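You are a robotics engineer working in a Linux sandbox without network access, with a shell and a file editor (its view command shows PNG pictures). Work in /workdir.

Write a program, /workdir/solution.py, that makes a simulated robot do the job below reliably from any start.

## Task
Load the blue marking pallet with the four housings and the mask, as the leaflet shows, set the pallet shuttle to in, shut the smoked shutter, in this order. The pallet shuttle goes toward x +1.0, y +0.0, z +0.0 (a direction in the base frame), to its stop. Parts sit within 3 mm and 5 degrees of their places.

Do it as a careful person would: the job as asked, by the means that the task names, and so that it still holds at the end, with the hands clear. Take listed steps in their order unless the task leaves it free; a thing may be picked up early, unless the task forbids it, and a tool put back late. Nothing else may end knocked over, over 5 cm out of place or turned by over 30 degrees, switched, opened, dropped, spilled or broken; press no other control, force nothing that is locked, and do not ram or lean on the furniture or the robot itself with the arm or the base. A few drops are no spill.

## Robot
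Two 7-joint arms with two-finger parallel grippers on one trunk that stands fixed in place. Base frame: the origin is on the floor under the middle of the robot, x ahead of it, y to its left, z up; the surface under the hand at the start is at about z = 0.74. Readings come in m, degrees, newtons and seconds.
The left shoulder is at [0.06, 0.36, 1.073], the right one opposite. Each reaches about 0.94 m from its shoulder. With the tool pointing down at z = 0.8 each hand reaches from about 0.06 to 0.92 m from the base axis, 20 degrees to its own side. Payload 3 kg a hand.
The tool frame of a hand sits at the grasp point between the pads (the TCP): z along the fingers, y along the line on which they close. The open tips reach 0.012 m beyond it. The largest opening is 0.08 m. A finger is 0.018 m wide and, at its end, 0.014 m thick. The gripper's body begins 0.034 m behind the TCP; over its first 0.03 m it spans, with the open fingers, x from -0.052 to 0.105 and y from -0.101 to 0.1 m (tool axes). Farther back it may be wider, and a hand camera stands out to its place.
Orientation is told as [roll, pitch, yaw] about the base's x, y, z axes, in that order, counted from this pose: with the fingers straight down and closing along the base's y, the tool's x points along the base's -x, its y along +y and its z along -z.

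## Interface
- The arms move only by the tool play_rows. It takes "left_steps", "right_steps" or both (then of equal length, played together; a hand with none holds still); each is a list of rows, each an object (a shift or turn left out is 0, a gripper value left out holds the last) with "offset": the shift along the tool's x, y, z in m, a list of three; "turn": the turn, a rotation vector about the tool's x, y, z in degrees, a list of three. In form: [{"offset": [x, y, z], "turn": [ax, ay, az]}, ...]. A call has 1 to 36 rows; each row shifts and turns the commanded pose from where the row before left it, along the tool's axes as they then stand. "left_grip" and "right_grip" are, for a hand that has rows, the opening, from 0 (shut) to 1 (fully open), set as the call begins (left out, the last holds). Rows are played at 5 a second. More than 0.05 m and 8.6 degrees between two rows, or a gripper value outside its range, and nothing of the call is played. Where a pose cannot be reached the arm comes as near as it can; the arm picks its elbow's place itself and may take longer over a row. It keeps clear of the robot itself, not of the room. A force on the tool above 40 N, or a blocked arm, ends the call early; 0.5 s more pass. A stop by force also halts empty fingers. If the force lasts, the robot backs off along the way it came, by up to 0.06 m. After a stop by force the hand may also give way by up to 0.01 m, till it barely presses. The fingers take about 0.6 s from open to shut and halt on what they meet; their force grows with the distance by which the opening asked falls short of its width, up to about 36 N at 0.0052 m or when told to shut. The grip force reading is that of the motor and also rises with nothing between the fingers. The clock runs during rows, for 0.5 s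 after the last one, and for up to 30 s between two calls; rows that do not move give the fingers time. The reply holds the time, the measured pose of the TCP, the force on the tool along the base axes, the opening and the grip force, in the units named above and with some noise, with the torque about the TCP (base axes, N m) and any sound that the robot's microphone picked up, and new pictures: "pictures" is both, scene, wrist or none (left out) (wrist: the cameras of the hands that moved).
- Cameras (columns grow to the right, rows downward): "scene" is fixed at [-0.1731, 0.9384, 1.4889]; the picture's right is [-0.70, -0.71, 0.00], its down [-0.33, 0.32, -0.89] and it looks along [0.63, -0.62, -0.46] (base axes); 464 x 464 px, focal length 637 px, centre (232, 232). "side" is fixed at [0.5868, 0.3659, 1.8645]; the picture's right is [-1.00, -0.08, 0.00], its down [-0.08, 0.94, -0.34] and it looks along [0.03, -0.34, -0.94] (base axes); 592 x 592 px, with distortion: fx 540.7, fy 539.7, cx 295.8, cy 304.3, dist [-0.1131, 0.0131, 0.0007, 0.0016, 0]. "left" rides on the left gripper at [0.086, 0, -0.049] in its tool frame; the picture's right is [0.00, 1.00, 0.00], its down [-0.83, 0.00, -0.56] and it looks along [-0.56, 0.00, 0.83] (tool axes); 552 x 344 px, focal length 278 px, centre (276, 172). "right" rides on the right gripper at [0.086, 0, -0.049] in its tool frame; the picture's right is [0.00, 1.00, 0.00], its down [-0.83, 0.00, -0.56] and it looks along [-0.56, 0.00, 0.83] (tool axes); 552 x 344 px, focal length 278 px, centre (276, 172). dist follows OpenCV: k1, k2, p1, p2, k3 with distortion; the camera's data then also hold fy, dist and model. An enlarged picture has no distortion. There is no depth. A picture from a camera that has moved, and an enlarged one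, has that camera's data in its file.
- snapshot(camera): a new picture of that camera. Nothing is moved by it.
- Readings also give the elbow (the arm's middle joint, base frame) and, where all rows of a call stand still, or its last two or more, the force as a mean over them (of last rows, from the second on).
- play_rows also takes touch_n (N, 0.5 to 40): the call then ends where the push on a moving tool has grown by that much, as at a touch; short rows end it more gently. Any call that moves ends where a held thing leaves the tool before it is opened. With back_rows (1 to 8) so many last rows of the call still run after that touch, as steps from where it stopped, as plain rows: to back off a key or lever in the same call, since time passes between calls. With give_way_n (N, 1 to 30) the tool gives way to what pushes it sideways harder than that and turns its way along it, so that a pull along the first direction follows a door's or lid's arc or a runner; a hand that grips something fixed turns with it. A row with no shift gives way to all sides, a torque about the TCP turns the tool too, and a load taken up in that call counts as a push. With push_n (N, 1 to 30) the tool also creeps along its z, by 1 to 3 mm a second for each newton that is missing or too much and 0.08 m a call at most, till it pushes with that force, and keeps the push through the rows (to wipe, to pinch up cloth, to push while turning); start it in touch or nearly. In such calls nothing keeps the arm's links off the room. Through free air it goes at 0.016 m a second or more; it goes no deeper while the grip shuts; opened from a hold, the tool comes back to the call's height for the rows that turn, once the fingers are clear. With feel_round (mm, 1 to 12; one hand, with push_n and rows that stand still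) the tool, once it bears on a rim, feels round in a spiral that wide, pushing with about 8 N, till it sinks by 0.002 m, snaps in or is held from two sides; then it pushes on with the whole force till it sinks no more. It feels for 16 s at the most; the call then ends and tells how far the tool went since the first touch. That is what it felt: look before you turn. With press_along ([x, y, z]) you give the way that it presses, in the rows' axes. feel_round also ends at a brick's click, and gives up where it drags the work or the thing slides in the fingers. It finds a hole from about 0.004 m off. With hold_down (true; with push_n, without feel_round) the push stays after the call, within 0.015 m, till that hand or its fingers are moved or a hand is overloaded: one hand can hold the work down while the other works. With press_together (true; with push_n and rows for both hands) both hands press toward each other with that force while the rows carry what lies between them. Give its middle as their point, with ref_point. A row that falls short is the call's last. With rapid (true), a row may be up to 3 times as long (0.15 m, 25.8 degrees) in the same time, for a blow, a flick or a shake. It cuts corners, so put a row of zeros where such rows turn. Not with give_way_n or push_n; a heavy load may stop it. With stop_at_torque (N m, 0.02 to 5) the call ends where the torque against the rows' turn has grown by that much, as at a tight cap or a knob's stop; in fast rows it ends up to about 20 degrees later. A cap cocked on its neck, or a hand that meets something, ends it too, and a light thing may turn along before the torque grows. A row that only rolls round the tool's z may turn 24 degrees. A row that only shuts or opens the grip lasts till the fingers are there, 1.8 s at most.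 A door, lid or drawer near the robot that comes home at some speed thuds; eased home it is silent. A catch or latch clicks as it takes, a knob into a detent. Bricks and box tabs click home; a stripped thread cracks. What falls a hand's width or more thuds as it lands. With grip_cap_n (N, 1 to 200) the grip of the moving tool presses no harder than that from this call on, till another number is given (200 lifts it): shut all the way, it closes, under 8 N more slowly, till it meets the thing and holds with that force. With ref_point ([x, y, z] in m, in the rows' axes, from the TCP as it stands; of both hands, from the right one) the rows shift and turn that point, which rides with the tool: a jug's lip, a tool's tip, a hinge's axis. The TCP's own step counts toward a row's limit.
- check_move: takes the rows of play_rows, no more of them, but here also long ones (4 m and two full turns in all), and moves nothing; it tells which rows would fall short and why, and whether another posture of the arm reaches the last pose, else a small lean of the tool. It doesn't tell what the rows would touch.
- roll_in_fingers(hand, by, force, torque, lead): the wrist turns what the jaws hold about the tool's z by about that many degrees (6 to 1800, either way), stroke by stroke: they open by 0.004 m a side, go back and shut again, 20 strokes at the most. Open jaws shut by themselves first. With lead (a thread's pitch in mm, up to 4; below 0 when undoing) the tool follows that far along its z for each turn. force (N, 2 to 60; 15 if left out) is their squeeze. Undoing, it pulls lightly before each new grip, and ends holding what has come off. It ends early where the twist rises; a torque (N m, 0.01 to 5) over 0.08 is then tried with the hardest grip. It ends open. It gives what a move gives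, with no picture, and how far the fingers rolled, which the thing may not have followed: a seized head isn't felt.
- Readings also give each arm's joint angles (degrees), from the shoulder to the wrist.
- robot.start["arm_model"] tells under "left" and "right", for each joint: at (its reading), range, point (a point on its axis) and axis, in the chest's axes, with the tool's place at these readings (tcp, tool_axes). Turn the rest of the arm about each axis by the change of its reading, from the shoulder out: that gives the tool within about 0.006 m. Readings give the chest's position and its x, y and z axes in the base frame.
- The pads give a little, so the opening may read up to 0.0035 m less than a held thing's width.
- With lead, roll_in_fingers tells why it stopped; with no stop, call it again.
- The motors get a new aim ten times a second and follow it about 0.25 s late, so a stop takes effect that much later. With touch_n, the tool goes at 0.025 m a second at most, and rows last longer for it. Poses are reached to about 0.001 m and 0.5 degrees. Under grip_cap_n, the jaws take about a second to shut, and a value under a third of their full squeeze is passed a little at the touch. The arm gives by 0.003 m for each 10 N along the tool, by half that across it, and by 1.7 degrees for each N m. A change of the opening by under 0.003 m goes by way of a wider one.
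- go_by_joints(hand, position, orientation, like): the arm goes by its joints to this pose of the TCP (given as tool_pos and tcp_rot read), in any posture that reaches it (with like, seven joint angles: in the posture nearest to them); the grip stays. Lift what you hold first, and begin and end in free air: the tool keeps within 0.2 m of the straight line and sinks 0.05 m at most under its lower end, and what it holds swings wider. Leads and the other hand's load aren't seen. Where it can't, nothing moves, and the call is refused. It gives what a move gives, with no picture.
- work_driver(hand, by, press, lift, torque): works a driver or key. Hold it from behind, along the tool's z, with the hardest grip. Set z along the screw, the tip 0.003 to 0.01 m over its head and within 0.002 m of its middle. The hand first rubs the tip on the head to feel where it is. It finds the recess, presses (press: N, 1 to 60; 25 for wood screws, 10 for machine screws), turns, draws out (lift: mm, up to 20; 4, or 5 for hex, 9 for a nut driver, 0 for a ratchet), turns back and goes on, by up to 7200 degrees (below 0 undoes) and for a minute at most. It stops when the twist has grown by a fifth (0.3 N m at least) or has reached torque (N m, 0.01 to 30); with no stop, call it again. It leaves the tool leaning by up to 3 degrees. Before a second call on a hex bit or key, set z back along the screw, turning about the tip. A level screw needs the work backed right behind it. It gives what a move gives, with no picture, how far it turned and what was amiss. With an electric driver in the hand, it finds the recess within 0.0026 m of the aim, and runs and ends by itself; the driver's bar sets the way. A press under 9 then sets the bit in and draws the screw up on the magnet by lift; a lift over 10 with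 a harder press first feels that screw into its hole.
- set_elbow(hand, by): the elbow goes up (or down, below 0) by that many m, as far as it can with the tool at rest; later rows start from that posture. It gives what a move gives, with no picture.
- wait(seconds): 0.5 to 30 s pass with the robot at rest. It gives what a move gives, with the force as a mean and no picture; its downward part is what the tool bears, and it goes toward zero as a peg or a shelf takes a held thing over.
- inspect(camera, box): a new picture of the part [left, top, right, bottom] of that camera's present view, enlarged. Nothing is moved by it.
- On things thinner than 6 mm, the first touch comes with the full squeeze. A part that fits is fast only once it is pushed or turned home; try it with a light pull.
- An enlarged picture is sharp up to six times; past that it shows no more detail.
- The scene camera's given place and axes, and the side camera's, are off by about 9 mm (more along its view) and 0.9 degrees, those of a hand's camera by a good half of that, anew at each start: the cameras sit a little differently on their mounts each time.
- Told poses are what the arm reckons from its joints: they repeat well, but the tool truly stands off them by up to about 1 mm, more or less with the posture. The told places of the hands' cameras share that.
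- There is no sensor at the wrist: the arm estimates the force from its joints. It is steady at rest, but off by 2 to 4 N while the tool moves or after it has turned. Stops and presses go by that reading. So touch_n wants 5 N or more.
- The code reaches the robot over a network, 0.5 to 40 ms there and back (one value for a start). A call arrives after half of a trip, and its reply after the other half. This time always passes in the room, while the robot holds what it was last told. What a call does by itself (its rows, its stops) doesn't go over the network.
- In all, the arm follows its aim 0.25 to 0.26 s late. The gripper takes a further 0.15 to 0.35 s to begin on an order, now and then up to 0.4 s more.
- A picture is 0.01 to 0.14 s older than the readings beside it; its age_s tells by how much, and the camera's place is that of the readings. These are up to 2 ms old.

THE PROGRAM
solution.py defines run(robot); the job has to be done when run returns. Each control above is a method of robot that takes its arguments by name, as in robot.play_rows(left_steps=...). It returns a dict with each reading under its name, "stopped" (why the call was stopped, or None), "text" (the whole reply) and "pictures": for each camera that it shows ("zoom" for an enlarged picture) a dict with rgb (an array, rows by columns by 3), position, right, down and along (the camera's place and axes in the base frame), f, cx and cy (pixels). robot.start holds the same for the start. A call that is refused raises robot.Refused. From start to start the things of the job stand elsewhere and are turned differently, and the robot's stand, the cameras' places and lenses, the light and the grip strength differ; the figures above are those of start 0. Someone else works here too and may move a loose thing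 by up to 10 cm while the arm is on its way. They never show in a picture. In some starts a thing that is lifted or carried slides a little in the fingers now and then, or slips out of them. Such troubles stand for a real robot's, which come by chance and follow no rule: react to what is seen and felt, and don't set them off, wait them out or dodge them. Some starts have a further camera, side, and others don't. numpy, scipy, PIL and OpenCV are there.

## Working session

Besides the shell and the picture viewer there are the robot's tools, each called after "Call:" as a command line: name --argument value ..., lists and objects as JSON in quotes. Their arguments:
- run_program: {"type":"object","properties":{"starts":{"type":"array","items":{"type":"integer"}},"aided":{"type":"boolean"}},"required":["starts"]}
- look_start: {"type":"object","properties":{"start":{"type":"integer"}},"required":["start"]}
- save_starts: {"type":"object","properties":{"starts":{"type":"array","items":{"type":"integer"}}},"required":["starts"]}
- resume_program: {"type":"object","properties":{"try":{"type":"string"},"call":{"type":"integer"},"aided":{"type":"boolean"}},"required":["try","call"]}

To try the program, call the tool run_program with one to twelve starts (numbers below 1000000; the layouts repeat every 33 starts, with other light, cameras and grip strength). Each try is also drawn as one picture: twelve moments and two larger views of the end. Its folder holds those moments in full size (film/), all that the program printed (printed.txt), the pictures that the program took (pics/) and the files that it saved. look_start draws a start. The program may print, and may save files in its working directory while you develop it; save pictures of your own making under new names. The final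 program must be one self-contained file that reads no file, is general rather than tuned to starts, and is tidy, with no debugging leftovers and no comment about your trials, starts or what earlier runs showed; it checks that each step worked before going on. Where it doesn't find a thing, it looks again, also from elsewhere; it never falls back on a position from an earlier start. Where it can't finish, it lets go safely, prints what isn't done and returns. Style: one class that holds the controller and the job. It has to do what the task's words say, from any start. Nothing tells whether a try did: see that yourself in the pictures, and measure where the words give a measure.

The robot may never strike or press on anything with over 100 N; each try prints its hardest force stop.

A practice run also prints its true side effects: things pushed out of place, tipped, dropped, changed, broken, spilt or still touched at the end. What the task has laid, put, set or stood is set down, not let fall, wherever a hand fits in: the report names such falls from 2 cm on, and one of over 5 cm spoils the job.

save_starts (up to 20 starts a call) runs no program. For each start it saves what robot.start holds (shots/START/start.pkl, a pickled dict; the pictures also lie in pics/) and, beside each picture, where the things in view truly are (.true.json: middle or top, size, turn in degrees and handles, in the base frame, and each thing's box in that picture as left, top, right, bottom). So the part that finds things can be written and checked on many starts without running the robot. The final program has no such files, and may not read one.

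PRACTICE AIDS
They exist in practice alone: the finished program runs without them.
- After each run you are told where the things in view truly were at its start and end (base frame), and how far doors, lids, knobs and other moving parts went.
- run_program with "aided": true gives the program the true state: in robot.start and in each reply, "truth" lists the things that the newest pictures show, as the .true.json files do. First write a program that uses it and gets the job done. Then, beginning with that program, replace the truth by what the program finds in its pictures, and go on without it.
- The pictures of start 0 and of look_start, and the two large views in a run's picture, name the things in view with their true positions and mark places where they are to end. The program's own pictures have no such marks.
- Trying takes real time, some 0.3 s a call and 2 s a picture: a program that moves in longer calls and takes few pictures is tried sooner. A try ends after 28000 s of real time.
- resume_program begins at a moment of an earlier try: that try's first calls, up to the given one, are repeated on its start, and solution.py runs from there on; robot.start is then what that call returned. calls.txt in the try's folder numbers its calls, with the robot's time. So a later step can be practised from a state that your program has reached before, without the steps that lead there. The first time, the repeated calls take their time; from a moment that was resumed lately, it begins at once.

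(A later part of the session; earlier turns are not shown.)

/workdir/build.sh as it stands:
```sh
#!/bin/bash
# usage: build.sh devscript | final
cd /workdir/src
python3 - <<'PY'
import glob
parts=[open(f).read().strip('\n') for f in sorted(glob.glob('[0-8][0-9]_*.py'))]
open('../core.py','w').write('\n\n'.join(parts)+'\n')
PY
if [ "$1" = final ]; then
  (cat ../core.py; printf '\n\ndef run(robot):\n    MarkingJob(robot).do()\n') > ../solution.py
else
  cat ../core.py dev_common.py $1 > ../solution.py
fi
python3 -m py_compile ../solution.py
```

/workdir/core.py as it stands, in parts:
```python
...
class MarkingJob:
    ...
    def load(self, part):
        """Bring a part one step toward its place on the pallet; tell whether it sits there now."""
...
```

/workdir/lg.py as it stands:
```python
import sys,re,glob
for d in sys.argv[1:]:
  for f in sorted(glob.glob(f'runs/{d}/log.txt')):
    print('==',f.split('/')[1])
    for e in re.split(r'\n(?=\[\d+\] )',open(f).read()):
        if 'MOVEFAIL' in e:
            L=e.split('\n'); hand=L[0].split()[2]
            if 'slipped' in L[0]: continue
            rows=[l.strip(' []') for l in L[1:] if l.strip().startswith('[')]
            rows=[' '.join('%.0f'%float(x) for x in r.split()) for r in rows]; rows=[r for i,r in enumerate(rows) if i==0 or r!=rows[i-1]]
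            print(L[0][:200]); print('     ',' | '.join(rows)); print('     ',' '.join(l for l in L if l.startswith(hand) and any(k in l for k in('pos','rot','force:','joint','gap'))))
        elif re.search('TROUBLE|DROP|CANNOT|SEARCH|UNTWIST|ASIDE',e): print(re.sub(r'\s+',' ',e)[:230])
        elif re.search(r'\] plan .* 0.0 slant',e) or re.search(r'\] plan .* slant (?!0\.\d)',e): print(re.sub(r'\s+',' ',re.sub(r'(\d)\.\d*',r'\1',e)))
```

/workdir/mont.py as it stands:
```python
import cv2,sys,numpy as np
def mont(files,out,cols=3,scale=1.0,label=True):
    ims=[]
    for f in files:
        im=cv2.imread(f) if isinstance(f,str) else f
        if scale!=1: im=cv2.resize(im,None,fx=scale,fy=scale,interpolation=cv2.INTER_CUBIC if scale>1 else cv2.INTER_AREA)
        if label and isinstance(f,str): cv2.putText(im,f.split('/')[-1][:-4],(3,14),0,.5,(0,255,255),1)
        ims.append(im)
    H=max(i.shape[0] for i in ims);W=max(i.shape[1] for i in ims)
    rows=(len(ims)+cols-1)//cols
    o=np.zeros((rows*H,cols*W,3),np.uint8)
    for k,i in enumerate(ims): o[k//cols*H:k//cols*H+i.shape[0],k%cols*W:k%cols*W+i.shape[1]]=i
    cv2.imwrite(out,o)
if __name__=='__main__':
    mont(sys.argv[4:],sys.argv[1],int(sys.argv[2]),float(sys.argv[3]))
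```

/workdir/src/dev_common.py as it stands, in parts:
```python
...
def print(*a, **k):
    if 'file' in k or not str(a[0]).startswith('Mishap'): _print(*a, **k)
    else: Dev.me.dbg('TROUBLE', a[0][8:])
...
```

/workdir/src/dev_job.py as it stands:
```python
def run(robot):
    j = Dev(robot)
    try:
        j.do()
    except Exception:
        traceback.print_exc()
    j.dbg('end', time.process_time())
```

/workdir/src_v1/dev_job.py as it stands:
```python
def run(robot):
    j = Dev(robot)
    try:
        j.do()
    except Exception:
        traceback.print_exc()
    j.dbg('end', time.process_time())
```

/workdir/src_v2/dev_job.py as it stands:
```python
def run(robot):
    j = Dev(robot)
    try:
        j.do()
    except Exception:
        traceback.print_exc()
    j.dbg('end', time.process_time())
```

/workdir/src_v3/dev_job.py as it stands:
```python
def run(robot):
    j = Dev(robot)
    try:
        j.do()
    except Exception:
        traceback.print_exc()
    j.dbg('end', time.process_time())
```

View /workdir/v/b.png

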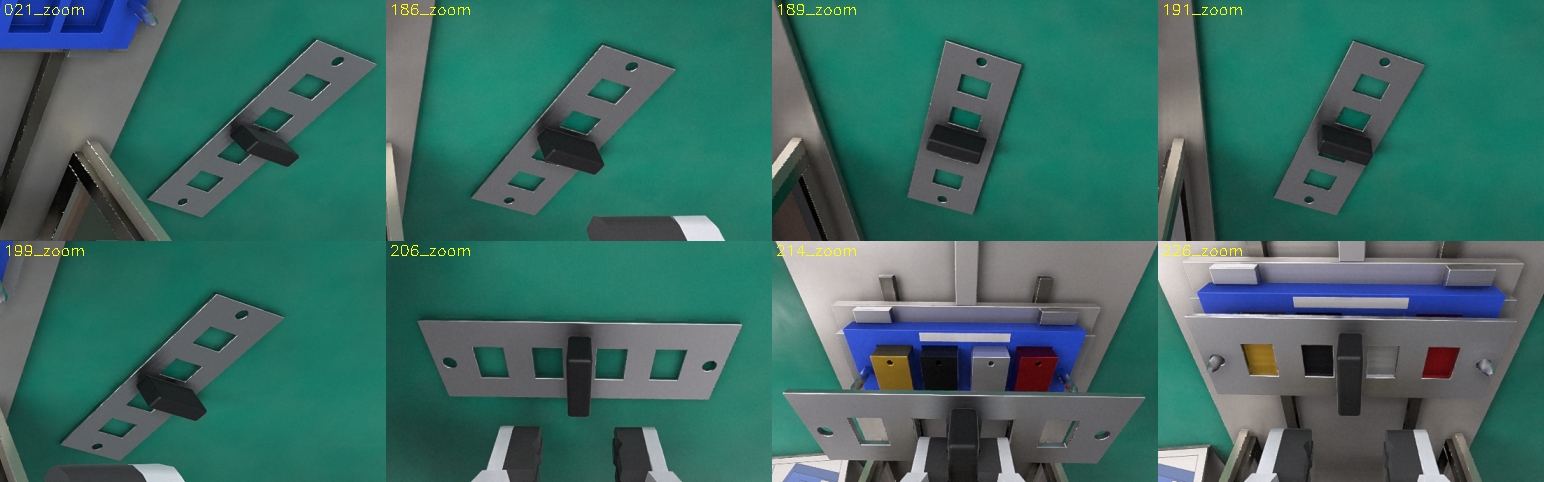

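```bash
cd /workdir && python - <<'E'
from mont import mont
import glob,json
fs=sorted(glob.glob('/workdir/runs/029_start106/pics/*.png'))
fs=[f for f in fs if 160<=int(f.split('/')[-1][:3])<=186 and 'zoom' in f]
mont(fs,'/workdir/v/b.png',4,0.7)
for f in fs+['/workdir/runs/029_start106/pics/206_zoom.png']: print(f[-12:],json.load(open(f.replace('.png','.json')))['position'],json.load(open(f.replace('.png','.json')))['along'])
E
awk '{printf "%s:%s:%s ",$1,$2,substr($4,1,4)}' runs/029_start106/calls.txt | tr ' ' '\n' | sed -n 135,152p | tr '\n' ' '
```

```text
166_zoom.png [0.6362, -0.0876, 0.8848] [0.0019, 0.5434, -0.8395]
173_zoom.png [0.8129, 0.3963, 0.8324] [-0.266, -0.6442, -0.7171]
180_zoom.png [0.4182, 0.2916, 1.1579] [0.5614, 0.0024, -0.8276]
184_zoom.png [0.5621, 0.352, 1.1677] [0.3525, -0.0023, -0.9358]
186_zoom.png [0.4181, 0.1423, 1.0482] [0.5611, 0.003, -0.8277]
206_zoom.png [0.7346, 0.237, 0.8467] [0.2097, 0.5211, -0.8273]
135:208.8:play 136:209.9:wait 137:212.6:play 138:212.6:insp 139:217.4:play 140:217.4:chec 141:221.6:play 142:223.1:play 143:224.2:wait 144:224.2:insp 145:226.7:play 146:228.6:play 147:232.4:play 148:234.3:play 149:235.3:wait 150:235.4:snap 151:235.5:insp 152:237.3:play 
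```

View /workdir/v/b.png

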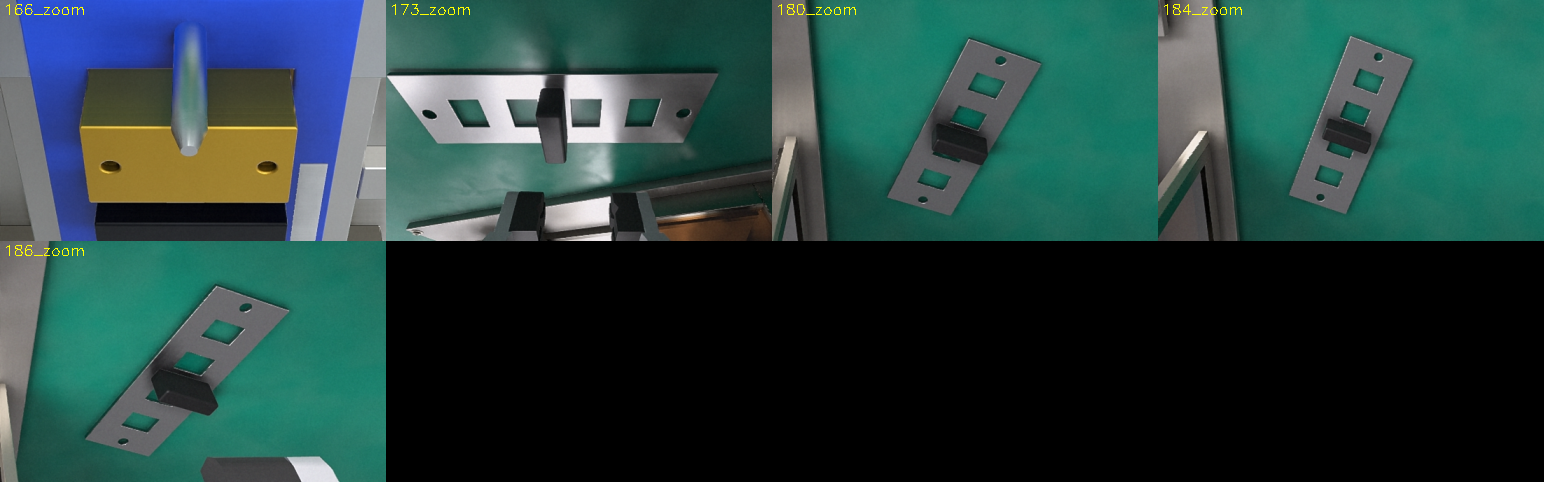

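```bash
cd /workdir && cp solution.py final_candidate_2.py && ./build.sh dev_job.py
```

```text
(no output)
```

Call:
run_program --starts '[106,99,109,118,120,124,125,126,127,128,130,131]'

```text
start 106: the program ran to its end; ended at 430 s after 261 calls; force stops 0; side effects: none; picture: runs/033_start106/film.png
truly, at the start (base frame, m): sensor housing middle [0.577, 0.351, 0.751], turned -54.0 degrees; sensor housing middle [0.481, -0.026, 0.751], turned 127.0 degrees; sensor housing middle [0.493, 0.225, 0.751], turned -145.0 degrees; sensor housing middle [0.618, -0.093, 0.751], turned 81.0 degrees; marking mask middle [0.767, 0.317, 0.751], turned -21.0 degrees; pallet shuttle middle [0.623, 0.09, 0.763], slid to 0.0 (shut 0.0, open 0.195); smoked shutter middle [0.768, 0.09, 0.894], slid to 0.0846 (shut 0.0, open 0.085); marking pallet middle [0.635, 0.09, 0.785], turned -90.0 degrees
truly, at the end (base frame, m): sensor housing middle [0.831, 0.139, 0.782], turned -89.0 degrees; sensor housing middle [0.831, 0.108, 0.782], turned 90.0 degrees; sensor housing middle [0.831, 0.074, 0.782], turned -90.0 degrees; sensor housing middle [0.831, 0.043, 0.782], turned 90.0 degrees; marking mask middle [0.831, 0.091, 0.804], turned -90.0 degrees; pallet shuttle middle [0.818, 0.09, 0.763], slid to 0.195 (shut 0.0, open 0.195); smoked shutter middle [0.768, 0.09, 0.81], slid to -0.0 (shut 0.0, open 0.085)
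truly, parts that move: pallet shuttle slides from 0 (shut) to 195 (open) mm: 0 at the start, 0 to 195 on the way, 195 at the end; smoked shutter slides from 0 (shut) to 85 (open) mm: 84.6 at the start, -0 to 84.6 on the way, -0 at the end
Done: the pallet is loaded, the shuttle is in and the shutter is shut.

start 99: the program ran to its end; ended at 331 s after 211 calls; force stops 0; side effects: none; picture: runs/033_start99/film.png
truly, at the start (base frame, m): sensor housing middle [0.543, 0.35, 0.751], turned 58.0 degrees; sensor housing middle [0.622, -0.16, 0.751], turned 123.0 degrees; sensor housing middle [0.531, 0.217, 0.751], turned -84.0 degrees; sensor housing middle [0.725, -0.174, 0.751], turned -142.0 degrees; marking mask middle [0.86, 0.364, 0.751], turned 31.0 degrees; pallet shuttle middle [0.673, 0.09, 0.763], slid to 0.0 (shut 0.0, open 0.195); smoked shutter middle [0.818, 0.09, 0.894], slid to 0.0846 (shut 0.0, open 0.085); marking pallet middle [0.685, 0.09, 0.785], turned -90.0 degrees
truly, at the end (base frame, m): sensor housing middle [0.88, 0.138, 0.782], turned 90.0 degrees; sensor housing middle [0.88, 0.108, 0.782], turned 90.0 degrees; sensor housing middle [0.88, 0.073, 0.782], turned -90.0 degrees; sensor housing middle [0.88, 0.042, 0.782], turned -90.0 degrees; marking mask middle [0.879, 0.091, 0.804], turned 90.0 degrees; pallet shuttle middle [0.868, 0.09, 0.763], slid to 0.195 (shut 0.0, open 0.195); smoked shutter middle [0.818, 0.09, 0.81], slid to -0.0 (shut 0.0, open 0.085)
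truly, parts that move: pallet shuttle slides from 0 (shut) to 195 (open) mm: 0 at the start, 0 to 195 on the way, 195 at the end; smoked shutter slides from 0 (shut) to 85 (open) mm: 84.6 at the start, -0 to 84.6 on the way, -0 at the end
Done: the pallet is loaded, the shuttle is in and the shutter is shut.

start 109: the program ran to its end; ended at 302 s after 189 calls; force stops 0; side effects: none; picture: runs/033_start109/film.png
truly, at the start (base frame, m): sensor housing middle [0.714, 0.228, 0.751], turned -4.0 degrees; sensor housing middle [0.601, 0.04, 0.751], turned -94.0 degrees; sensor housing middle [0.792, 0.212, 0.751], turned 150.0 degrees; sensor housing middle [0.725, -0.197, 0.751], turned 13.0 degrees; marking mask middle [0.832, 0.322, 0.751], turned 20.0 degrees; pallet shuttle middle [0.723, -0.01, 0.763], slid to 0.0 (shut 0.0, open 0.195); smoked shutter middle [0.868, -0.01, 0.894], slid to 0.0846 (shut 0.0, open 0.085)
truly, at the end (base frame, m): sensor housing middle [0.93, 0.038, 0.782], turned -90.0 degrees; sensor housing middle [0.93, 0.007, 0.782], turned -90.0 degrees; sensor housing middle [0.93, -0.027, 0.782], turned 90.0 degrees; sensor housing middle [0.93, -0.057, 0.782], turned 90.0 degrees; marking mask middle [0.93, -0.01, 0.804], turned 90.0 degrees; pallet shuttle middle [0.918, -0.01, 0.763], slid to 0.195 (shut 0.0, open 0.195); smoked shutter middle [0.868, -0.01, 0.81], slid to -0.0 (shut 0.0, open 0.085)
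truly, parts that move: pallet shuttle slides from 0 (shut) to 195 (open) mm: 0 at the start, 0 to 195 on the way, 195 at the end; smoked shutter slides from 0 (shut) to 85 (open) mm: 84.6 at the start, -0 to 85 on the way, -0 at the end
Done: the pallet is loaded, the shuttle is in and the shutter is shut.

start 118: the program ran to its end; ended at 708 s after 415 calls; force stops 1, the hardest at 40 N; side effects: none; picture: runs/033_start118/film.png
truly, at the start (base frame, m): sensor housing middle [0.346, 0.166, 0.751], turned 132.0 degrees; sensor housing middle [0.402, -0.185, 0.751], turned -43.0 degrees; sensor housing middle [0.361, 0.35, 0.751], turned 161.0 degrees; sensor housing middle [0.519, -0.213, 0.751], turned 155.0 degrees; marking mask middle [0.586, 0.31, 0.751], turned 112.0 degrees; pallet shuttle middle [0.423, -0.01, 0.763], slid to 0.0 (shut 0.0, open 0.195); smoked shutter middle [0.568, -0.01, 0.894], slid to 0.0846 (shut 0.0, open 0.085); leaflet middle [0.744, -0.384, 0.873], turned -90.0 degrees; marking pallet middle [0.435, -0.01, 0.785], turned -90.0 degrees
truly, at the end (base frame, m): sensor housing middle [0.631, 0.038, 0.782], turned -90.0 degrees; sensor housing middle [0.63, 0.007, 0.782], turned -91.0 degrees; sensor housing middle [0.63, -0.027, 0.782], turned 90.0 degrees; sensor housing middle [0.63, -0.058, 0.782], turned 90.0 degrees; marking mask middle [0.63, -0.01, 0.804], turned 90.0 degrees; pallet shuttle middle [0.618, -0.01, 0.763], slid to 0.195 (shut 0.0, open 0.195); smoked shutter middle [0.568, -0.01, 0.81], slid to -0.0 (shut 0.0, open 0.085)
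truly, parts that move: pallet shuttle slides from 0 (shut) to 195 (open) mm: 0 at the start, 0 to 195 on the way, 195 at the end; smoked shutter slides from 0 (shut) to 85 (open) mm: 84.6 at the start, -0 to 84.6 on the way, -0 at the end
Done: the pallet is loaded, the shuttle is in and the shutter is shut.

start 120: the program ran to its end; ended at 366 s after 221 calls; force stops 0; side effects: none; picture: runs/033_start120/film.png
truly, at the start (base frame, m): sensor housing middle [0.58, 0.17, 0.751], turned -141.0 degrees; sensor housing middle [0.522, -0.273, 0.751], turned -88.0 degrees; sensor housing middle [0.496, 0.265, 0.751], turned -4.0 degrees; sensor housing middle [0.652, -0.202, 0.751], turned 34.0 degrees; marking mask middle [0.791, 0.259, 0.751], turned -135.0 degrees; pallet shuttle middle [0.523, -0.01, 0.763], slid to 0.0 (shut 0.0, open 0.195); smoked shutter middle [0.668, -0.01, 0.894], slid to 0.0846 (shut 0.0, open 0.085); marking pallet middle [0.535, -0.01, 0.785], turned -90.0 degrees
truly, at the end (base frame, m): sensor housing middle [0.73, 0.038, 0.782], turned -90.0 degrees; sensor housing middle [0.73, 0.007, 0.782], turned -90.0 degrees; sensor housing middle [0.73, -0.027, 0.782], turned -90.0 degrees; sensor housing middle [0.73, -0.058, 0.782], turned -90.0 degrees; marking mask middle [0.731, -0.01, 0.804], turned -90.0 degrees; pallet shuttle middle [0.718, -0.01, 0.763], slid to 0.195 (shut 0.0, open 0.195); smoked shutter middle [0.668, -0.01, 0.81], slid to -0.0 (shut 0.0, open 0.085)
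truly, parts that move: pallet shuttle slides from 0 (shut) to 195 (open) mm: 0 at the start, 0 to 195 on the way, 195 at the end; smoked shutter slides from 0 (shut) to 85 (open) mm: 84.6 at the start, -0 to 84.6 on the way, -0 at the end
Done: the pallet is loaded, the shuttle is in and the shutter is shut.

start 124: the program ran to its end; ended at 321 s after 199 calls; force stops 0; side effects: none; picture: runs/033_start124/film.png
truly, at the start (base frame, m): sensor housing middle [0.762, 0.331, 0.751], turned -125.0 degrees; sensor housing middle [0.628, -0.247, 0.751], turned -149.0 degrees; sensor housing middle [0.765, 0.434, 0.751], turned -64.0 degrees; sensor housing middle [0.524, -0.231, 0.751], turned 34.0 degrees; marking mask middle [0.575, 0.348, 0.751], turned 61.0 degrees; pallet shuttle middle [0.673, 0.04, 0.763], slid to 0.0 (shut 0.0, open 0.195); smoked shutter middle [0.818, 0.04, 0.894], slid to 0.0846 (shut 0.0, open 0.085); marking pallet middle [0.685, 0.04, 0.785], turned -90.0 degrees
truly, at the end (base frame, m): sensor housing middle [0.88, 0.088, 0.782], turned -90.0 degrees; sensor housing middle [0.88, 0.058, 0.782], turned -90.0 degrees; sensor housing middle [0.88, 0.024, 0.782], turned -90.0 degrees; sensor housing middle [0.88, -0.007, 0.782], turned 90.0 degrees; marking mask middle [0.881, 0.04, 0.804], turned 90.0 degrees; pallet shuttle middle [0.868, 0.04, 0.763], slid to 0.195 (shut 0.0, open 0.195); smoked shutter middle [0.818, 0.04, 0.81], slid to -0.0 (shut 0.0, open 0.085)
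truly, parts that move: pallet shuttle slides from 0 (shut) to 195 (open) mm: 0 at the start, 0 to 195 on the way, 195 at the end; smoked shutter slides from 0 (shut) to 85 (open) mm: 84.6 at the start, -0 to 84.6 on the way, -0 at the end
Done: the pallet is loaded, the shuttle is in and the shutter is shut.

start 125: the program ran to its end; ended at 398 s after 245 calls; force stops 0; side effects: none; picture: runs/033_start125/film.png
truly, at the start (base frame, m): sensor housing middle [0.59, 0.197, 0.751], turned 78.0 degrees; sensor housing middle [0.617, -0.393, 0.751], turned 127.0 degrees; sensor housing middle [0.679, 0.249, 0.751], turned -48.0 degrees; sensor housing middle [0.661, -0.245, 0.751], turned -2.0 degrees; marking mask middle [0.869, 0.259, 0.751], turned 132.0 degrees; pallet shuttle middle [0.623, -0.01, 0.763], slid to 0.0 (shut 0.0, open 0.195); smoked shutter middle [0.768, -0.01, 0.894], slid to 0.0846 (shut 0.0, open 0.085); marking pallet middle [0.635, -0.01, 0.785], turned -90.0 degrees; leaflet middle [0.953, -0.369, 0.873], turned -92.0 degrees
truly, at the end (base frame, m): sensor housing middle [0.831, 0.038, 0.782], turned 90.0 degrees; sensor housing middle [0.831, 0.007, 0.782], turned 90.0 degrees; sensor housing middle [0.831, -0.027, 0.782], turned -90.0 degrees; sensor housing middle [0.83, -0.058, 0.782], turned 90.0 degrees; marking mask middle [0.831, -0.01, 0.804], turned 90.0 degrees; pallet shuttle middle [0.818, -0.01, 0.763], slid to 0.195 (shut 0.0, open 0.195); smoked shutter middle [0.768, -0.01, 0.81], slid to -0.0 (shut 0.0, open 0.085)
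truly, parts that move: pallet shuttle slides from 0 (shut) to 195 (open) mm: 0 at the start, 0 to 195 on the way, 195 at the end; smoked shutter slides from 0 (shut) to 85 (open) mm: 84.6 at the start, -0 to 84.7 on the way, -0 at the end
Done: the pallet is loaded, the shuttle is in and the shutter is shut.

start 126: the program ran to its end; ended at 343 s after 216 calls; force stops 0; side effects: none; picture: runs/033_start126/film.png
truly, at the start (base frame, m): sensor housing middle [0.729, 0.376, 0.751], turned -15.0 degrees; sensor housing middle [0.635, -0.125, 0.751], turned 84.0 degrees; sensor housing middle [0.479, 0.211, 0.751], turned 158.0 degrees; sensor housing middle [0.57, -0.169, 0.751], turned -121.0 degrees; marking mask middle [0.719, 0.264, 0.751], turned -29.0 degrees; pallet shuttle middle [0.573, 0.04, 0.763], slid to 0.0 (shut 0.0, open 0.195); smoked shutter middle [0.718, 0.04, 0.894], slid to 0.0846 (shut 0.0, open 0.085); marking pallet middle [0.585, 0.04, 0.785], turned -90.0 degrees; leaflet middle [0.847, -0.325, 0.873], turned -93.0 degrees
truly, at the end (base frame, m): sensor housing middle [0.78, 0.089, 0.782], turned -90.0 degrees; sensor housing middle [0.78, 0.057, 0.782], turned 90.0 degrees; sensor housing middle [0.78, 0.023, 0.782], turned 90.0 degrees; sensor housing middle [0.78, -0.008, 0.782], turned -90.0 degrees; marking mask middle [0.78, 0.04, 0.804], turned 90.0 degrees; pallet shuttle middle [0.768, 0.04, 0.763], slid to 0.1949 (shut 0.0, open 0.195); smoked shutter middle [0.718, 0.04, 0.81], slid to -0.0 (shut 0.0, open 0.085)
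truly, parts that move: pallet shuttle slides from 0 (shut) to 195 (open) mm: 0 at the start, 0 to 194.9 on the way, 194.9 at the end; smoked shutter slides from 0 (shut) to 85 (open) mm: 84.6 at the start, -0 to 84.6 on the way, -0 at the end
Done: the pallet is loaded, the shuttle is in and the shutter is shut.

start 127: the program ran to its end; ended at 347 s after 212 calls; force stops 0; side effects: none; picture: runs/033_start127/film.png
truly, at the start (base frame, m): sensor housing middle [0.537, 0.294, 0.751], turned 175.0 degrees; sensor housing middle [0.677, -0.238, 0.751], turned -30.0 degrees; sensor housing middle [0.701, 0.154, 0.751], turned -62.0 degrees; sensor housing middle [0.565, -0.173, 0.751], turned -160.0 degrees; marking mask middle [0.758, 0.365, 0.751], turned 155.0 degrees; pallet shuttle middle [0.623, -0.01, 0.763], slid to 0.0 (shut 0.0, open 0.195); smoked shutter middle [0.768, -0.01, 0.894], slid to 0.0846 (shut 0.0, open 0.085); marking pallet middle [0.635, -0.01, 0.785], turned -90.0 degrees
truly, at the end (base frame, m): sensor housing middle [0.83, 0.038, 0.782], turned 90.0 degrees; sensor housing middle [0.83, 0.008, 0.782], turned -90.0 degrees; sensor housing middle [0.831, -0.026, 0.782], turned -90.0 degrees; sensor housing middle [0.83, -0.057, 0.782], turned -90.0 degrees; marking mask middle [0.83, -0.009, 0.804], turned 90.0 degrees; pallet shuttle middle [0.818, -0.01, 0.763], slid to 0.195 (shut 0.0, open 0.195); smoked shutter middle [0.768, -0.01, 0.81], slid to -0.0 (shut 0.0, open 0.085)
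truly, parts that move: pallet shuttle slides from 0 (shut) to 195 (open) mm: 0 at the start, 0 to 195 on the way, 195 at the end; smoked shutter slides from 0 (shut) to 85 (open) mm: 84.6 at the start, -0 to 84.6 on the way, -0 at the end
Done: the pallet is loaded, the shuttle is in and the shutter is shut.

start 128: the program ran to its end; ended at 403 s after 261 calls; force stops 0; side effects: none; picture: runs/033_start128/film.png
truly, at the start (base frame, m): sensor housing middle [0.748, 0.399, 0.751], turned -46.0 degrees; sensor housing middle [0.666, -0.146, 0.751], turned 28.0 degrees; sensor housing middle [0.765, 0.216, 0.751], turned 119.0 degrees; sensor housing middle [0.596, -0.123, 0.751], turned -133.0 degrees; marking mask middle [0.835, 0.38, 0.751], turned -84.0 degrees; pallet shuttle middle [0.723, 0.04, 0.763], slid to 0.0 (shut 0.0, open 0.195); smoked shutter middle [0.868, 0.04, 0.894], slid to 0.0846 (shut 0.0, open 0.085); marking pallet middle [0.735, 0.04, 0.785], turned -90.0 degrees
truly, at the end (base frame, m): sensor housing middle [0.931, 0.088, 0.782], turned -90.0 degrees; sensor housing middle [0.931, 0.058, 0.782], turned 90.0 degrees; sensor housing middle [0.931, 0.024, 0.782], turned 90.0 degrees; sensor housing middle [0.931, -0.008, 0.782], turned -89.0 degrees; marking mask middle [0.931, 0.04, 0.804], turned -90.0 degrees; pallet shuttle middle [0.918, 0.04, 0.763], slid to 0.195 (shut 0.0, open 0.195); smoked shutter middle [0.868, 0.04, 0.81], slid to -0.0 (shut 0.0, open 0.085)
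truly, parts that move: pallet shuttle slides from 0 (shut) to 195 (open) mm: 0 at the start, 0 to 195 on the way, 195 at the end; smoked shutter slides from 0 (shut) to 85 (open) mm: 84.6 at the start, -0 to 84.6 on the way, -0 at the end
Done: the pallet is loaded, the shuttle is in and the shutter is shut.

start 130: the program ran to its end; ended at 346 s after 213 calls; force stops 0; side effects: none; picture: runs/033_start130/film.png
truly, at the start (base frame, m): sensor housing middle [0.543, 0.21, 0.751], turned 61.0 degrees; sensor housing middle [0.524, -0.173, 0.751], turned -104.0 degrees; sensor housing middle [0.466, 0.184, 0.751], turned -104.0 degrees; sensor housing middle [0.516, -0.249, 0.751], turned -1.0 degrees; marking mask middle [0.652, 0.252, 0.751], turned 55.0 degrees; pallet shuttle middle [0.523, -0.01, 0.763], slid to 0.0 (shut 0.0, open 0.195); smoked shutter middle [0.668, -0.01, 0.894], slid to 0.0846 (shut 0.0, open 0.085); marking pallet middle [0.535, -0.01, 0.785], turned -90.0 degrees
truly, at the end (base frame, m): sensor housing middle [0.731, 0.038, 0.782], turned 90.0 degrees; sensor housing middle [0.73, 0.007, 0.782], turned -90.0 degrees; sensor housing middle [0.731, -0.027, 0.782], turned -90.0 degrees; sensor housing middle [0.73, -0.058, 0.782], turned -90.0 degrees; marking mask middle [0.731, -0.01, 0.804], turned 90.0 degrees; pallet shuttle middle [0.718, -0.01, 0.763], slid to 0.195 (shut 0.0, open 0.195); smoked shutter middle [0.668, -0.01, 0.81], slid to -0.0 (shut 0.0, open 0.085)
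truly, parts that move: pallet shuttle slides from 0 (shut) to 195 (open) mm: 0 at the start, 0 to 195 on the way, 195 at the end; smoked shutter slides from 0 (shut) to 85 (open) mm: 84.6 at the start, -0 to 84.6 on the way, -0 at the end
Done: the pallet is loaded, the shuttle is in and the shutter is shut.

start 131: the program ran to its end; ended at 349 s after 210 calls; force stops 0; side effects: none; picture: runs/033_start131/film.png
truly, at the start (base frame, m): sensor housing middle [0.655, 0.214, 0.751], turned -45.0 degrees; sensor housing middle [0.774, -0.318, 0.751], turned -66.0 degrees; sensor housing middle [0.648, 0.328, 0.751], turned 21.0 degrees; sensor housing middle [0.757, -0.202, 0.751], turned -65.0 degrees; marking mask middle [0.796, 0.291, 0.751], turned 84.0 degrees; pallet shuttle middle [0.673, 0.04, 0.763], slid to 0.0 (shut 0.0, open 0.195); smoked shutter middle [0.818, 0.04, 0.894], slid to 0.0846 (shut 0.0, open 0.085); marking pallet middle [0.685, 0.04, 0.785], turned -90.0 degrees
truly, at the end (base frame, m): sensor housing middle [0.88, 0.089, 0.782], turned -91.0 degrees; sensor housing middle [0.88, 0.058, 0.782], turned -90.0 degrees; sensor housing middle [0.88, 0.024, 0.782], turned 89.0 degrees; sensor housing middle [0.879, -0.007, 0.782], turned -91.0 degrees; marking mask middle [0.88, 0.04, 0.804], turned 89.0 degrees; pallet shuttle middle [0.868, 0.04, 0.763], slid to 0.195 (shut 0.0, open 0.195); smoked shutter middle [0.818, 0.04, 0.81], slid to -0.0 (shut 0.0, open 0.085)
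truly, parts that move: pallet shuttle slides from 0 (shut) to 195 (open) mm: 0 at the start, 0 to 195 on the way, 195 at the end; smoked shutter slides from 0 (shut) to 85 (open) mm: 84.6 at the start, 0 to 84.6 on the way, -0 at the end
Done: the pallet is loaded, the shuttle is in and the shutter is shut.
```

```bash
cd /workdir && ./build.sh final && python lg.py '033_*' | cut -c1-330
```

```text
== 033_start106
[120] TROUBLE the silver housing slipped out of the fingers.
[153] SEARCH silver housing guess [493.04 -15.04 751.01] found [493.95 -14.88 751.54] mark 0.65 [34, 35, 36, 37, 38]
[153] SEARCH tilt 1.39
[162] plan silver housing right [494 -15 764 124 -1 -0] [635 108 794 90 0 0 ] 0 slant 1 0
[178] TROUBLE the silver housing slipped out of the fingers.
[209] SEARCH silver housing guess [495.62 -19.17 751.01] found [496.43 -19.27 750.88] mark 0.65 [46, 47, 48, 49, 50]
[209] SEARCH tilt 1.19
[219] plan silver housing right [496 -19 763 122 0 -1] [635 108 794 90 0 0 ] 0 slant 1 0
== 033_start109
== 033_start118
[85] TROUBLE the red housing slipped out of the fingers.
[147] SEARCH red housing guess [354.81 28.99 759.79] found [353.19 27.62 758.35] mark 0.62 [38, 39, 40, 41, 42]
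[147] SEARCH tilt 178.67
[157] plan red housing right [353 27 774 80 -0 0] [289 65 767 0 -0 0 ] 0 slant 178 180
[208] SEARCH red housing guess [289.88 65.8 751. ] found [289.74 65.89 751.55] mark 0.68 [44, 45, 46, 47, 48]
[208] SEARCH tilt 178.0
[208] plan red housing left [289 66 765 -89 -8 -0] [442 188 764 45 45 0 ] 0 slant 178 125
[264] SEARCH red housing guess [434.88 180.8 756.14] found [441.51 188.31 751.41] mark 0.63 [50, 51, 52, 53, 54]
[264] SEARCH tilt 90.08
[276] plan red housing left [ 439 186 768 -134 32 -1] [278 65 768 0 -20 0 ] 0 slant 90 38
[304] UNTWIST left [123.0, 21.9, -67.4, 163.5, -42.4, -4.4, 101.5]
[314] UNTWISTED left [-8.8, -41.3, -16.2, 147.6, -10.8, 73.0, -17.8] None
[338] SEARCH red housing guess [289.88 65.8 756.06] found [280.48 65.2 751.71] mark 0.67 [56, 57, 58, 59, 60]
[338] SEARCH tilt 0.69
[351] TROUBLE the red housing is not where it was seen.
[397] SEARCH red housing guess [296.21 124.57 751.02] found [294.57 124.27 752.46] mark 0.67 [73, 74, 75, 76, 77]
[397] SEARCH tilt 0.35
[530] plan gold housing right [ 518 -216 766 64 -20 -0 ] [288 65 766 0 -20 0 ] 0 slant 0 0
[634] CANNOT right [[299.88 -9.2 826.88 0. -25. 0. ] [299.88 -9.2 786.88 0. -25. 0. ] [494.88 -9.2 786.88 0. -25. 0. ]]
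[634] CANNOT left [[299.88 -9.2 826.88 0. -25. 0. ] [299.88 -9.2 786.88 0. -25. 0. ] [494.88 -9.2 786.88 0. -25. 0. ]]
[665] UNTWIST right [139.2, 39.5, -91.7, 148.9, -59.4, 1.7, 117.6]
[674] UNTWISTED right [-9.0, -41.5, -15.9, 147.7, -10.8, 72.9, -17.9] None
== 033_start120
[190] plan gold housing right [ 653 -201 766 -55 32 -0 ] [387 65 766 180 32 0 ] 0 slant 0 0
[328] UNTWIST right [114.0, 41.6, -80.6, 135.3, -66.2, -4.5, 118.7]
[335] UNTWISTED right [-8.9, -41.5, -15.9, 147.8, -11.0, 72.8, -17.9] None
== 033_start124
== 033_start125
[76] TROUBLE the red housing is not where it was seen.
[218] TROUBLE the gold housing slipped out of the fingers.
[251] SEARCH gold housing guess [ 665.94 -245.22 751. ] found [ 665.8 -246.05 751.85] mark 0.72 [46, 47, 48, 49, 50]
[251] SEARCH tilt 1.64
[262] plan gold housing right [ 666 -245 765 7 8 -1] [635 -56 795 90 10 -0 ] 0 slant 1 0
== 033_start126
[112] plan silver housing right [ 633 -123 766 174 20 -0 ] [437 114 766 180 20 0 ] 0 slant 0 0
== 033_start127
[149] plan black housing left [ 695 156 766 -151 32 -0 ] [ 487 65 766 -180 32 -0 ] 0 slant 0 0
== 033_start128
[183] TROUBLE the black housing slipped out of the fingers.
[212] SEARCH black housing guess [769.17 219.86 751. ] found [769.15 219.49 750.84] mark 0.64 [47, 48, 49, 50, 51]
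[212] SEARCH tilt 2.15
[223] plan black housing left [768 219 763 -61 -1 1] [734 22 794 -89 0 -0 ] 0 slant 2 0
[268] TROUBLE the gold housing is not where it was seen.
== 033_start130
[307] UNTWIST right [113.6, 40.2, -80.0, 135.1, -66.9, -3.4, 118.5]
[314] UNTWISTED right [-9.1, -41.5, -15.7, 147.7, -11.0, 72.9, -17.7] None
== 033_start131
[233] TROUBLE the mask is not where it was seen.
== 033_start99
[114] TROUBLE the silver housing is not where it was seen.
```

```bash
cd /workdir && grep -n "touch" runs/033_start118/log.txt | cut -c1-330; awk -F'[][]' '$2>=620' runs/033_start118/log.txt | grep -v " fit " | cut -c1-200 | head -30;  grep -h "touch" runs/033_start1[23]*/log.txt | grep -o "touch.*" | awk '{print $2, $NF}' | sort | uniq -c | head
```

```text
112:[178]       touch right [290.   66.2 768.3] goal [290.51  65.8  763.6 ] [-0.9, -0.6, -0.3] [69.2, 25.9, -6.1, 138.0, 9.7, 16.6, 54.8] stopped in row 5 (right hand): the force on the tool changed by as much as was asked; the commanded pose now lies on the row's line, as far along as the tool go
157:[240]       touch left [443.2 188.5 764.6] goal [442.7  188.62 761.41] [2.0, 1.6, 1.1] [19.3, 30.5, -7.3, 130.2, 48.3, 60.0, 16.9] stopped in row 4 (left hand): the force on the tool changed by as much as was asked; the commanded pose now lies on the row's line, as far along as the tool got
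203:[300]       touch left [277.7  65.6 767.4] goal [278.41  65.8  763.75] [0.1, -0.9, 1.8] [114.3, 34.3, -58.2, 159.3, -50.0, -13.9, 113.5] stopped in row 4 (left hand): the force on the tool changed by as much as was asked; the commanded pose now lies on the row's line, as far along as the tool got
311:[442]       touch left [435.9  40.7 796.4] goal [435.63  40.68 791.41] [-0.8, 1.6, 1.7] [53.8, 22.5, -9.9, 138.7, 42.2, 15.9, -85.1] stopped in row 9 (left hand): the force on the tool changed by as much as was asked; the commanded pose now lies on the row's line, as far along as the tool got
327:[480]       touch right [434.8   7.  799.6] goal [434.96   6.66 794.34] [0.1, 1.5, 2.0] [35.7, 25.2, 7.9, 130.9, -9.4, 25.3, -38.3] stopped in row 8 (right hand): the force on the tool changed by as much as was asked; the commanded pose now lies on the row's line, as far along as the tool go
328:[482]       touch right [435.    7.  799.6] goal [434.96   6.66 794.05] [0.2, 0.6, 0.1] [35.7, 25.2, 7.9, 130.9, -9.4, 25.4, -38.3] stopped in row 3 (right hand): the force on the tool changed by as much as was asked; the commanded pose now lies on the row's line, as far along as the tool go
344:[520]       touch left [435.5 -29.  796.9] goal [435.11 -29.   792.05] [0.6, -0.9, 0.6] [31.9, 33.3, 17.7, 115.2, -28.9, 52.2, -20.2] stopped in row 10 (left hand): the force on the tool changed by as much as was asked; the commanded pose now lies on the row's line, as far along as the tool go
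355:[556]       touch right [288.4  66.  767.9] goal [288.41  65.8  762.7 ] [0.1, -0.7, 0.0] [95.1, 29.9, -31.4, 140.9, -33.4, 6.3, 101.3] stopped in row 3 (right hand): the force on the tool changed by as much as was asked; the commanded pose now lies on the row's line, as far along as the tool go
367:[587]       touch right [435.  -56.4 796.8] goal [434.94 -56.51 792.47] [-1.4, 0.0, 0.6] [25.4, 22.9, 13.4, 134.3, -24.8, 32.1, -29.2] stopped in row 9 (right hand): the force on the tool changed by as much as was asked; the commanded pose now lies on the row's line, as far along as the tool go
383:[625]       touch left [436.1  -9.6 813.4] goal [435.37  -9.41 807.84] [0.5, -0.3, 0.2] [29.4, 23.8, 13.8, 131.1, -12.8, 26.3, 53.2] stopped in row 10 (left hand): the force on the tool changed by as much as was asked; the commanded pose now lies on the row's line, as far along as the tool go
384:[626]       touch left [436.2  -9.5 813.3] goal [435.37  -9.41 807.8 ] [0.8, 0.6, -0.4] [29.6, 23.8, 13.6, 131.2, -13.0, 26.1, 53.5] stopped in row 3 (left hand): the force on the tool changed by as much as was asked; the commanded pose now lies on the row's line, as far along as the tool got
396:[658]       touch right [494.3 -10.  786.8] goal [504.88  -9.2  786.88] [-0.3, -0.1, -0.2] [56.3, 31.0, -19.0, 130.9, -35.4, 5.5, 75.9] stopped in row 8 (right hand): the force on the tool changed by as much as was asked; the commanded pose now lies on the row's line, as far along as the tool go
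406:[694]       touch left [542.3  -9.  839.2] goal [541.88  -9.2  827.88] [-1.2, 2.7, 3.4] [-76.5, -60.4, 114.5, 131.0, -29.0, -14.2, 98.2] stopped in row 7 (left hand): the force on the tool changed by as much as was asked; the commanded pose now lies on the row's line, as far along as the tool got
[625]       touch left [436.1  -9.6 813.4] goal [435.37  -9.41 807.84] [0.5, -0.3, 0.2] [29.4, 23.8, 13.8, 131.1, -12.8, 26.3, 53.2] stopped in row 10 (left hand): the force on the tool changed by as 
[626]       touch left [436.2  -9.5 813.3] goal [435.37  -9.41 807.8 ] [0.8, 0.6, -0.4] [29.6, 23.8, 13.6, 131.2, -13.0, 26.1, 53.5] stopped in row 3 (left hand): the force on the tool changed by as m
[626]    lower [0.71 0.02 1.48] [0.8, 0.6, -0.4]
[630]    shows mask
[634]       j left [ 360.  520. 1120.    0.   -0.    0.] [-5.1, -42.5, -19.2, 147.8, -13.2, 73.6, -15.7]
[634] CANNOT right [[299.88  -9.2  826.88   0.   -25.     0.  ]
[634] CANNOT left [[299.88  -9.2  826.88   0.   -25.     0.  ]
[640]       j right [299.88  -9.2  826.88   0.   -20.     0.  ] [34.6, 10.4, 18.0, 150.2, -70.1, 19.9, 118.8]
[658]       touch right [494.3 -10.  786.8] goal [504.88  -9.2  786.88] [-0.3, -0.1, -0.2] [56.3, 31.0, -19.0, 130.9, -35.4, 5.5, 75.9] stopped in row 8 (right hand): the force on the tool changed by 
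[664]       j right [414.88  -9.2  939.88   0.   -50.     0.  ] [139.2, 39.5, -91.8, 148.9, -59.4, 1.6, 117.6]
[665]    slider seen shuttle [195.   0.   0.] [196.38   0.     0.  ] 0.84
[665] UNTWIST right [139.2, 39.5, -91.7, 148.9, -59.4, 1.7, 117.6]
[669]       j right [ 620. -360. 1140.    0.   -0.    0.] [128.6, 0.3, -128.7, 108.4, 0.4, 71.8, -0.4]
[674] UNTWISTED right [-9.0, -41.5, -15.9, 147.7, -10.8, 72.9, -17.9] None
[675]       j right [ 360. -520. 1120.    0.   -0.    0.] [-9.0, -41.4, -15.9, 147.7, -10.8, 72.9, -17.9]
[679]       j left [541.88  -9.2  962.88   0.   -50.     0.  ] [-66.9, -41.3, 104.2, 136.0, -21.5, -3.3, 76.5]
[694]       touch left [542.3  -9.  839.2] goal [541.88  -9.2  827.88] [-1.2, 2.7, 3.4] [-76.5, -60.4, 114.5, 131.0, -29.0, -14.2, 98.2] stopped in row 7 (left hand): the force on the tool changed by 
[700]       j left [414.88  -9.2  939.88   0.   -50.     0.  ] [-40.4, -44.1, 93.1, 150.3, -28.7, -0.1, 93.8]
[701]    slider seen shutter [  0.   0. -85.] [  0.    0.  -84.6] 0.75
[707]       j left [ 360.  520. 1120.    0.   -0.    0.] [-135.6, 71.3, 131.2, 143.1, -45.8, 96.8, 17.2]
[708] end 53.15
     12 left go
     26 left got
      6 right g
     22 right go
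```

```bash
cd /workdir && awk 'NF>4' runs/033_start118/calls.txt | cut -c1-200 | head -30; grep -n "UNTWIST" runs/033_start118/log.txt | cut -c1-200; awk -F'[][]' '$2>=295 && $2<=318' runs/033_start118/log.txt | grep -v " fit " | cut -c1-220;  awk '$2>=298 && $2<=318' runs/033_start118/calls.txt | tr '\n' ';'; grep -n "set_elbow" runs/033_start118/calls.txt | awk '{printf "%s ",$2}'
```

```text
205:[304] UNTWIST left [123.0, 21.9, -67.4, 163.5, -42.4, -4.4, 101.5]
207:[314] UNTWISTED left [-8.8, -41.3, -16.2, 147.6, -10.8, 73.0, -17.8] None
401:[665] UNTWIST right [139.2, 39.5, -91.7, 148.9, -59.4, 1.7, 117.6]
403:[674] UNTWISTED right [-9.0, -41.5, -15.9, 147.7, -10.8, 72.9, -17.9] None
[295]       j left [278.34  65.8  808.43   0.   -20.     0.  ] [115.6, 18.4, -64.3, 160.2, -62.7, -0.6, 116.8]
[300]       touch left [277.7  65.6 767.4] goal [278.41  65.8  763.75] [0.1, -0.9, 1.8] [114.3, 34.3, -58.2, 159.3, -50.0, -13.9, 113.5] stopped in row 4 (left hand): the force on the tool changed by as much as was asked
[300]    lower [-0.71 -0.2  -0.43] [0.1, -0.9, 1.8]
[304] UNTWIST left [123.0, 21.9, -67.4, 163.5, -42.4, -4.4, 101.5]
[309]       j left [ 620.  360. 1140.    0.   -0.    0.] [117.3, 1.0, -117.8, 108.9, 0.7, 71.5, -0.4]
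[314] UNTWISTED left [-8.8, -41.3, -16.2, 147.6, -10.8, 73.0, -17.8] None
[317]       j left [304.88  40.8  999.88   0.    -0.     0.  ] [16.2, -24.1, 36.8, 150.7, 18.1, 50.7, 38.6]
 [299.88  -9.2  786.88   0.   -25.     0.  ]
 [299.88  -9.2  786.88   0.   -25.     0.  ]
182 298.4 s play_rows;183 299.8 s play_rows;184 301.3 s play_rows;185 302.4 s wait;186 304.1 s play_rows;187 309.1 s play_rows;188 313.5 s go_by_joints;189 317.3 s play_rows;16.9 21.3 42.6 47.6 52.0 108.9 114.9 129.0 140.2 191.5 196.1 201.0 236.3 259.1 263.7 275.7 295.9 318.3 335.3 374.9 381.1 396.6 409.1 416.7 431.8 452.0 552.1 564.7 665.2 680.6 701.4 708.4 
```

View /workdir/runs/033_start118/film.png

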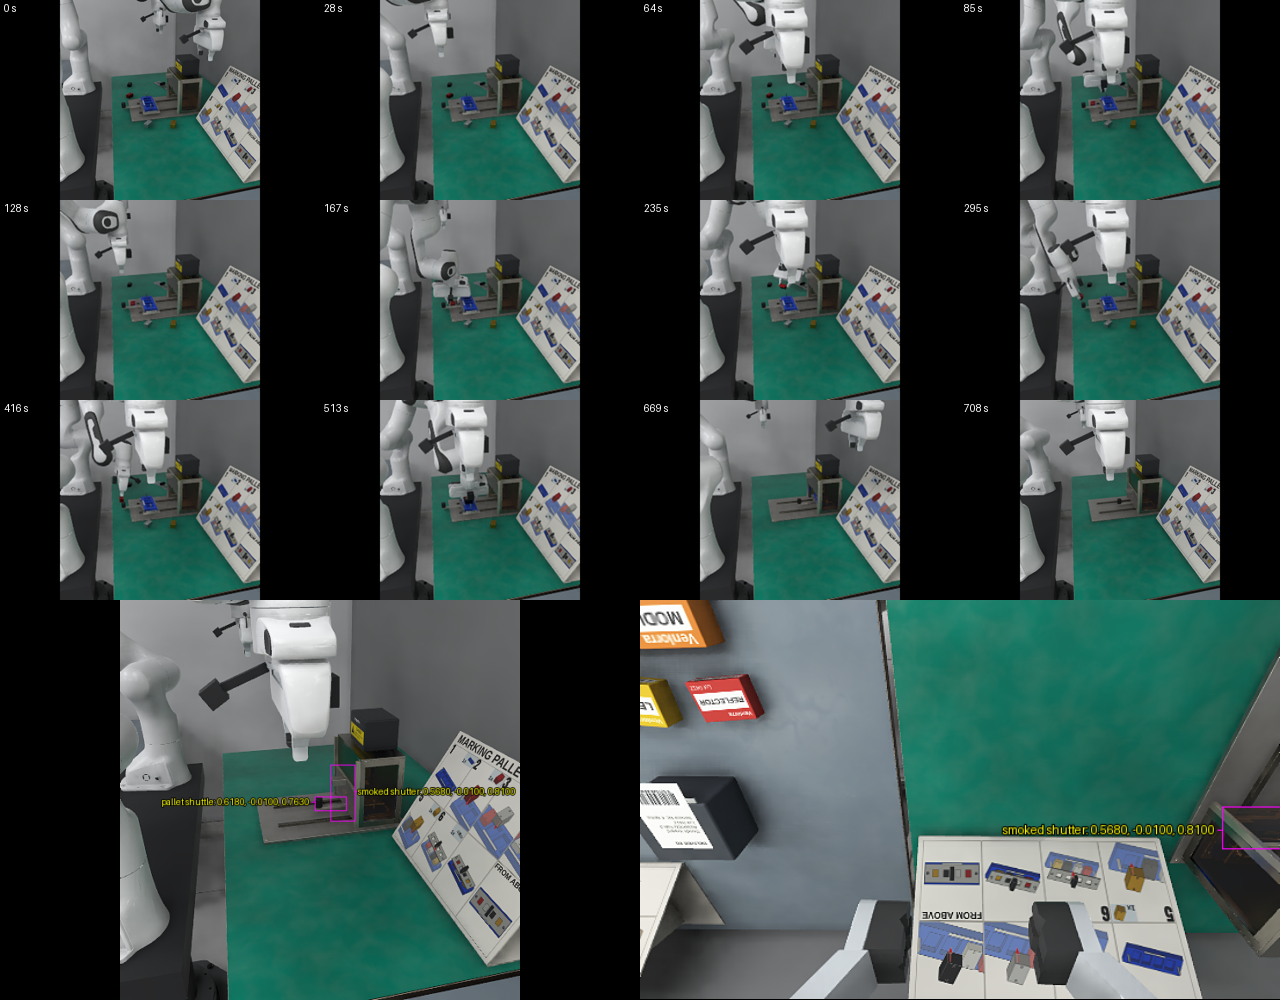

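```bash
cd /workdir && awk '$2>=660' runs/033_start118/calls.txt | tr '\n' ';'; cat > solution.py <<'E'
def run(robot):
    r = robot.start
    print(r.get("stopped"), r["clock"], r["left_joint angles"], r["left_elbow"], r["left_force"])
    r = robot.set_elbow(hand="left", by=0.3)
    print(r["text"])
E
```

```text
390 660.8 s wait;391 662.3 s play_rows;392 664.4 s play_rows;393 665.2 s set_elbow;394 665.2 s inspect;395 669.0 s play_rows;396 673.7 s go_by_joints;397 674.7 s play_rows;398 674.7 s check_move;399 678.9 s play_rows;400 680.6 s set_elbow;401 682.2 s play_rows;402 683.2 s wait;403 685.8 s play_rows;404 687.3 s play_rows;405 688.3 s wait;406 692.3 s play_rows;407 694.2 s play_rows;408 695.7 s play_rows;409 696.8 s wait;410 698.3 s play_rows;411 700.0 s play_rows;412 701.4 s set_elbow;413 701.4 s inspect;414 707.0 s play_rows;415 708.4 s set_elbow;
```

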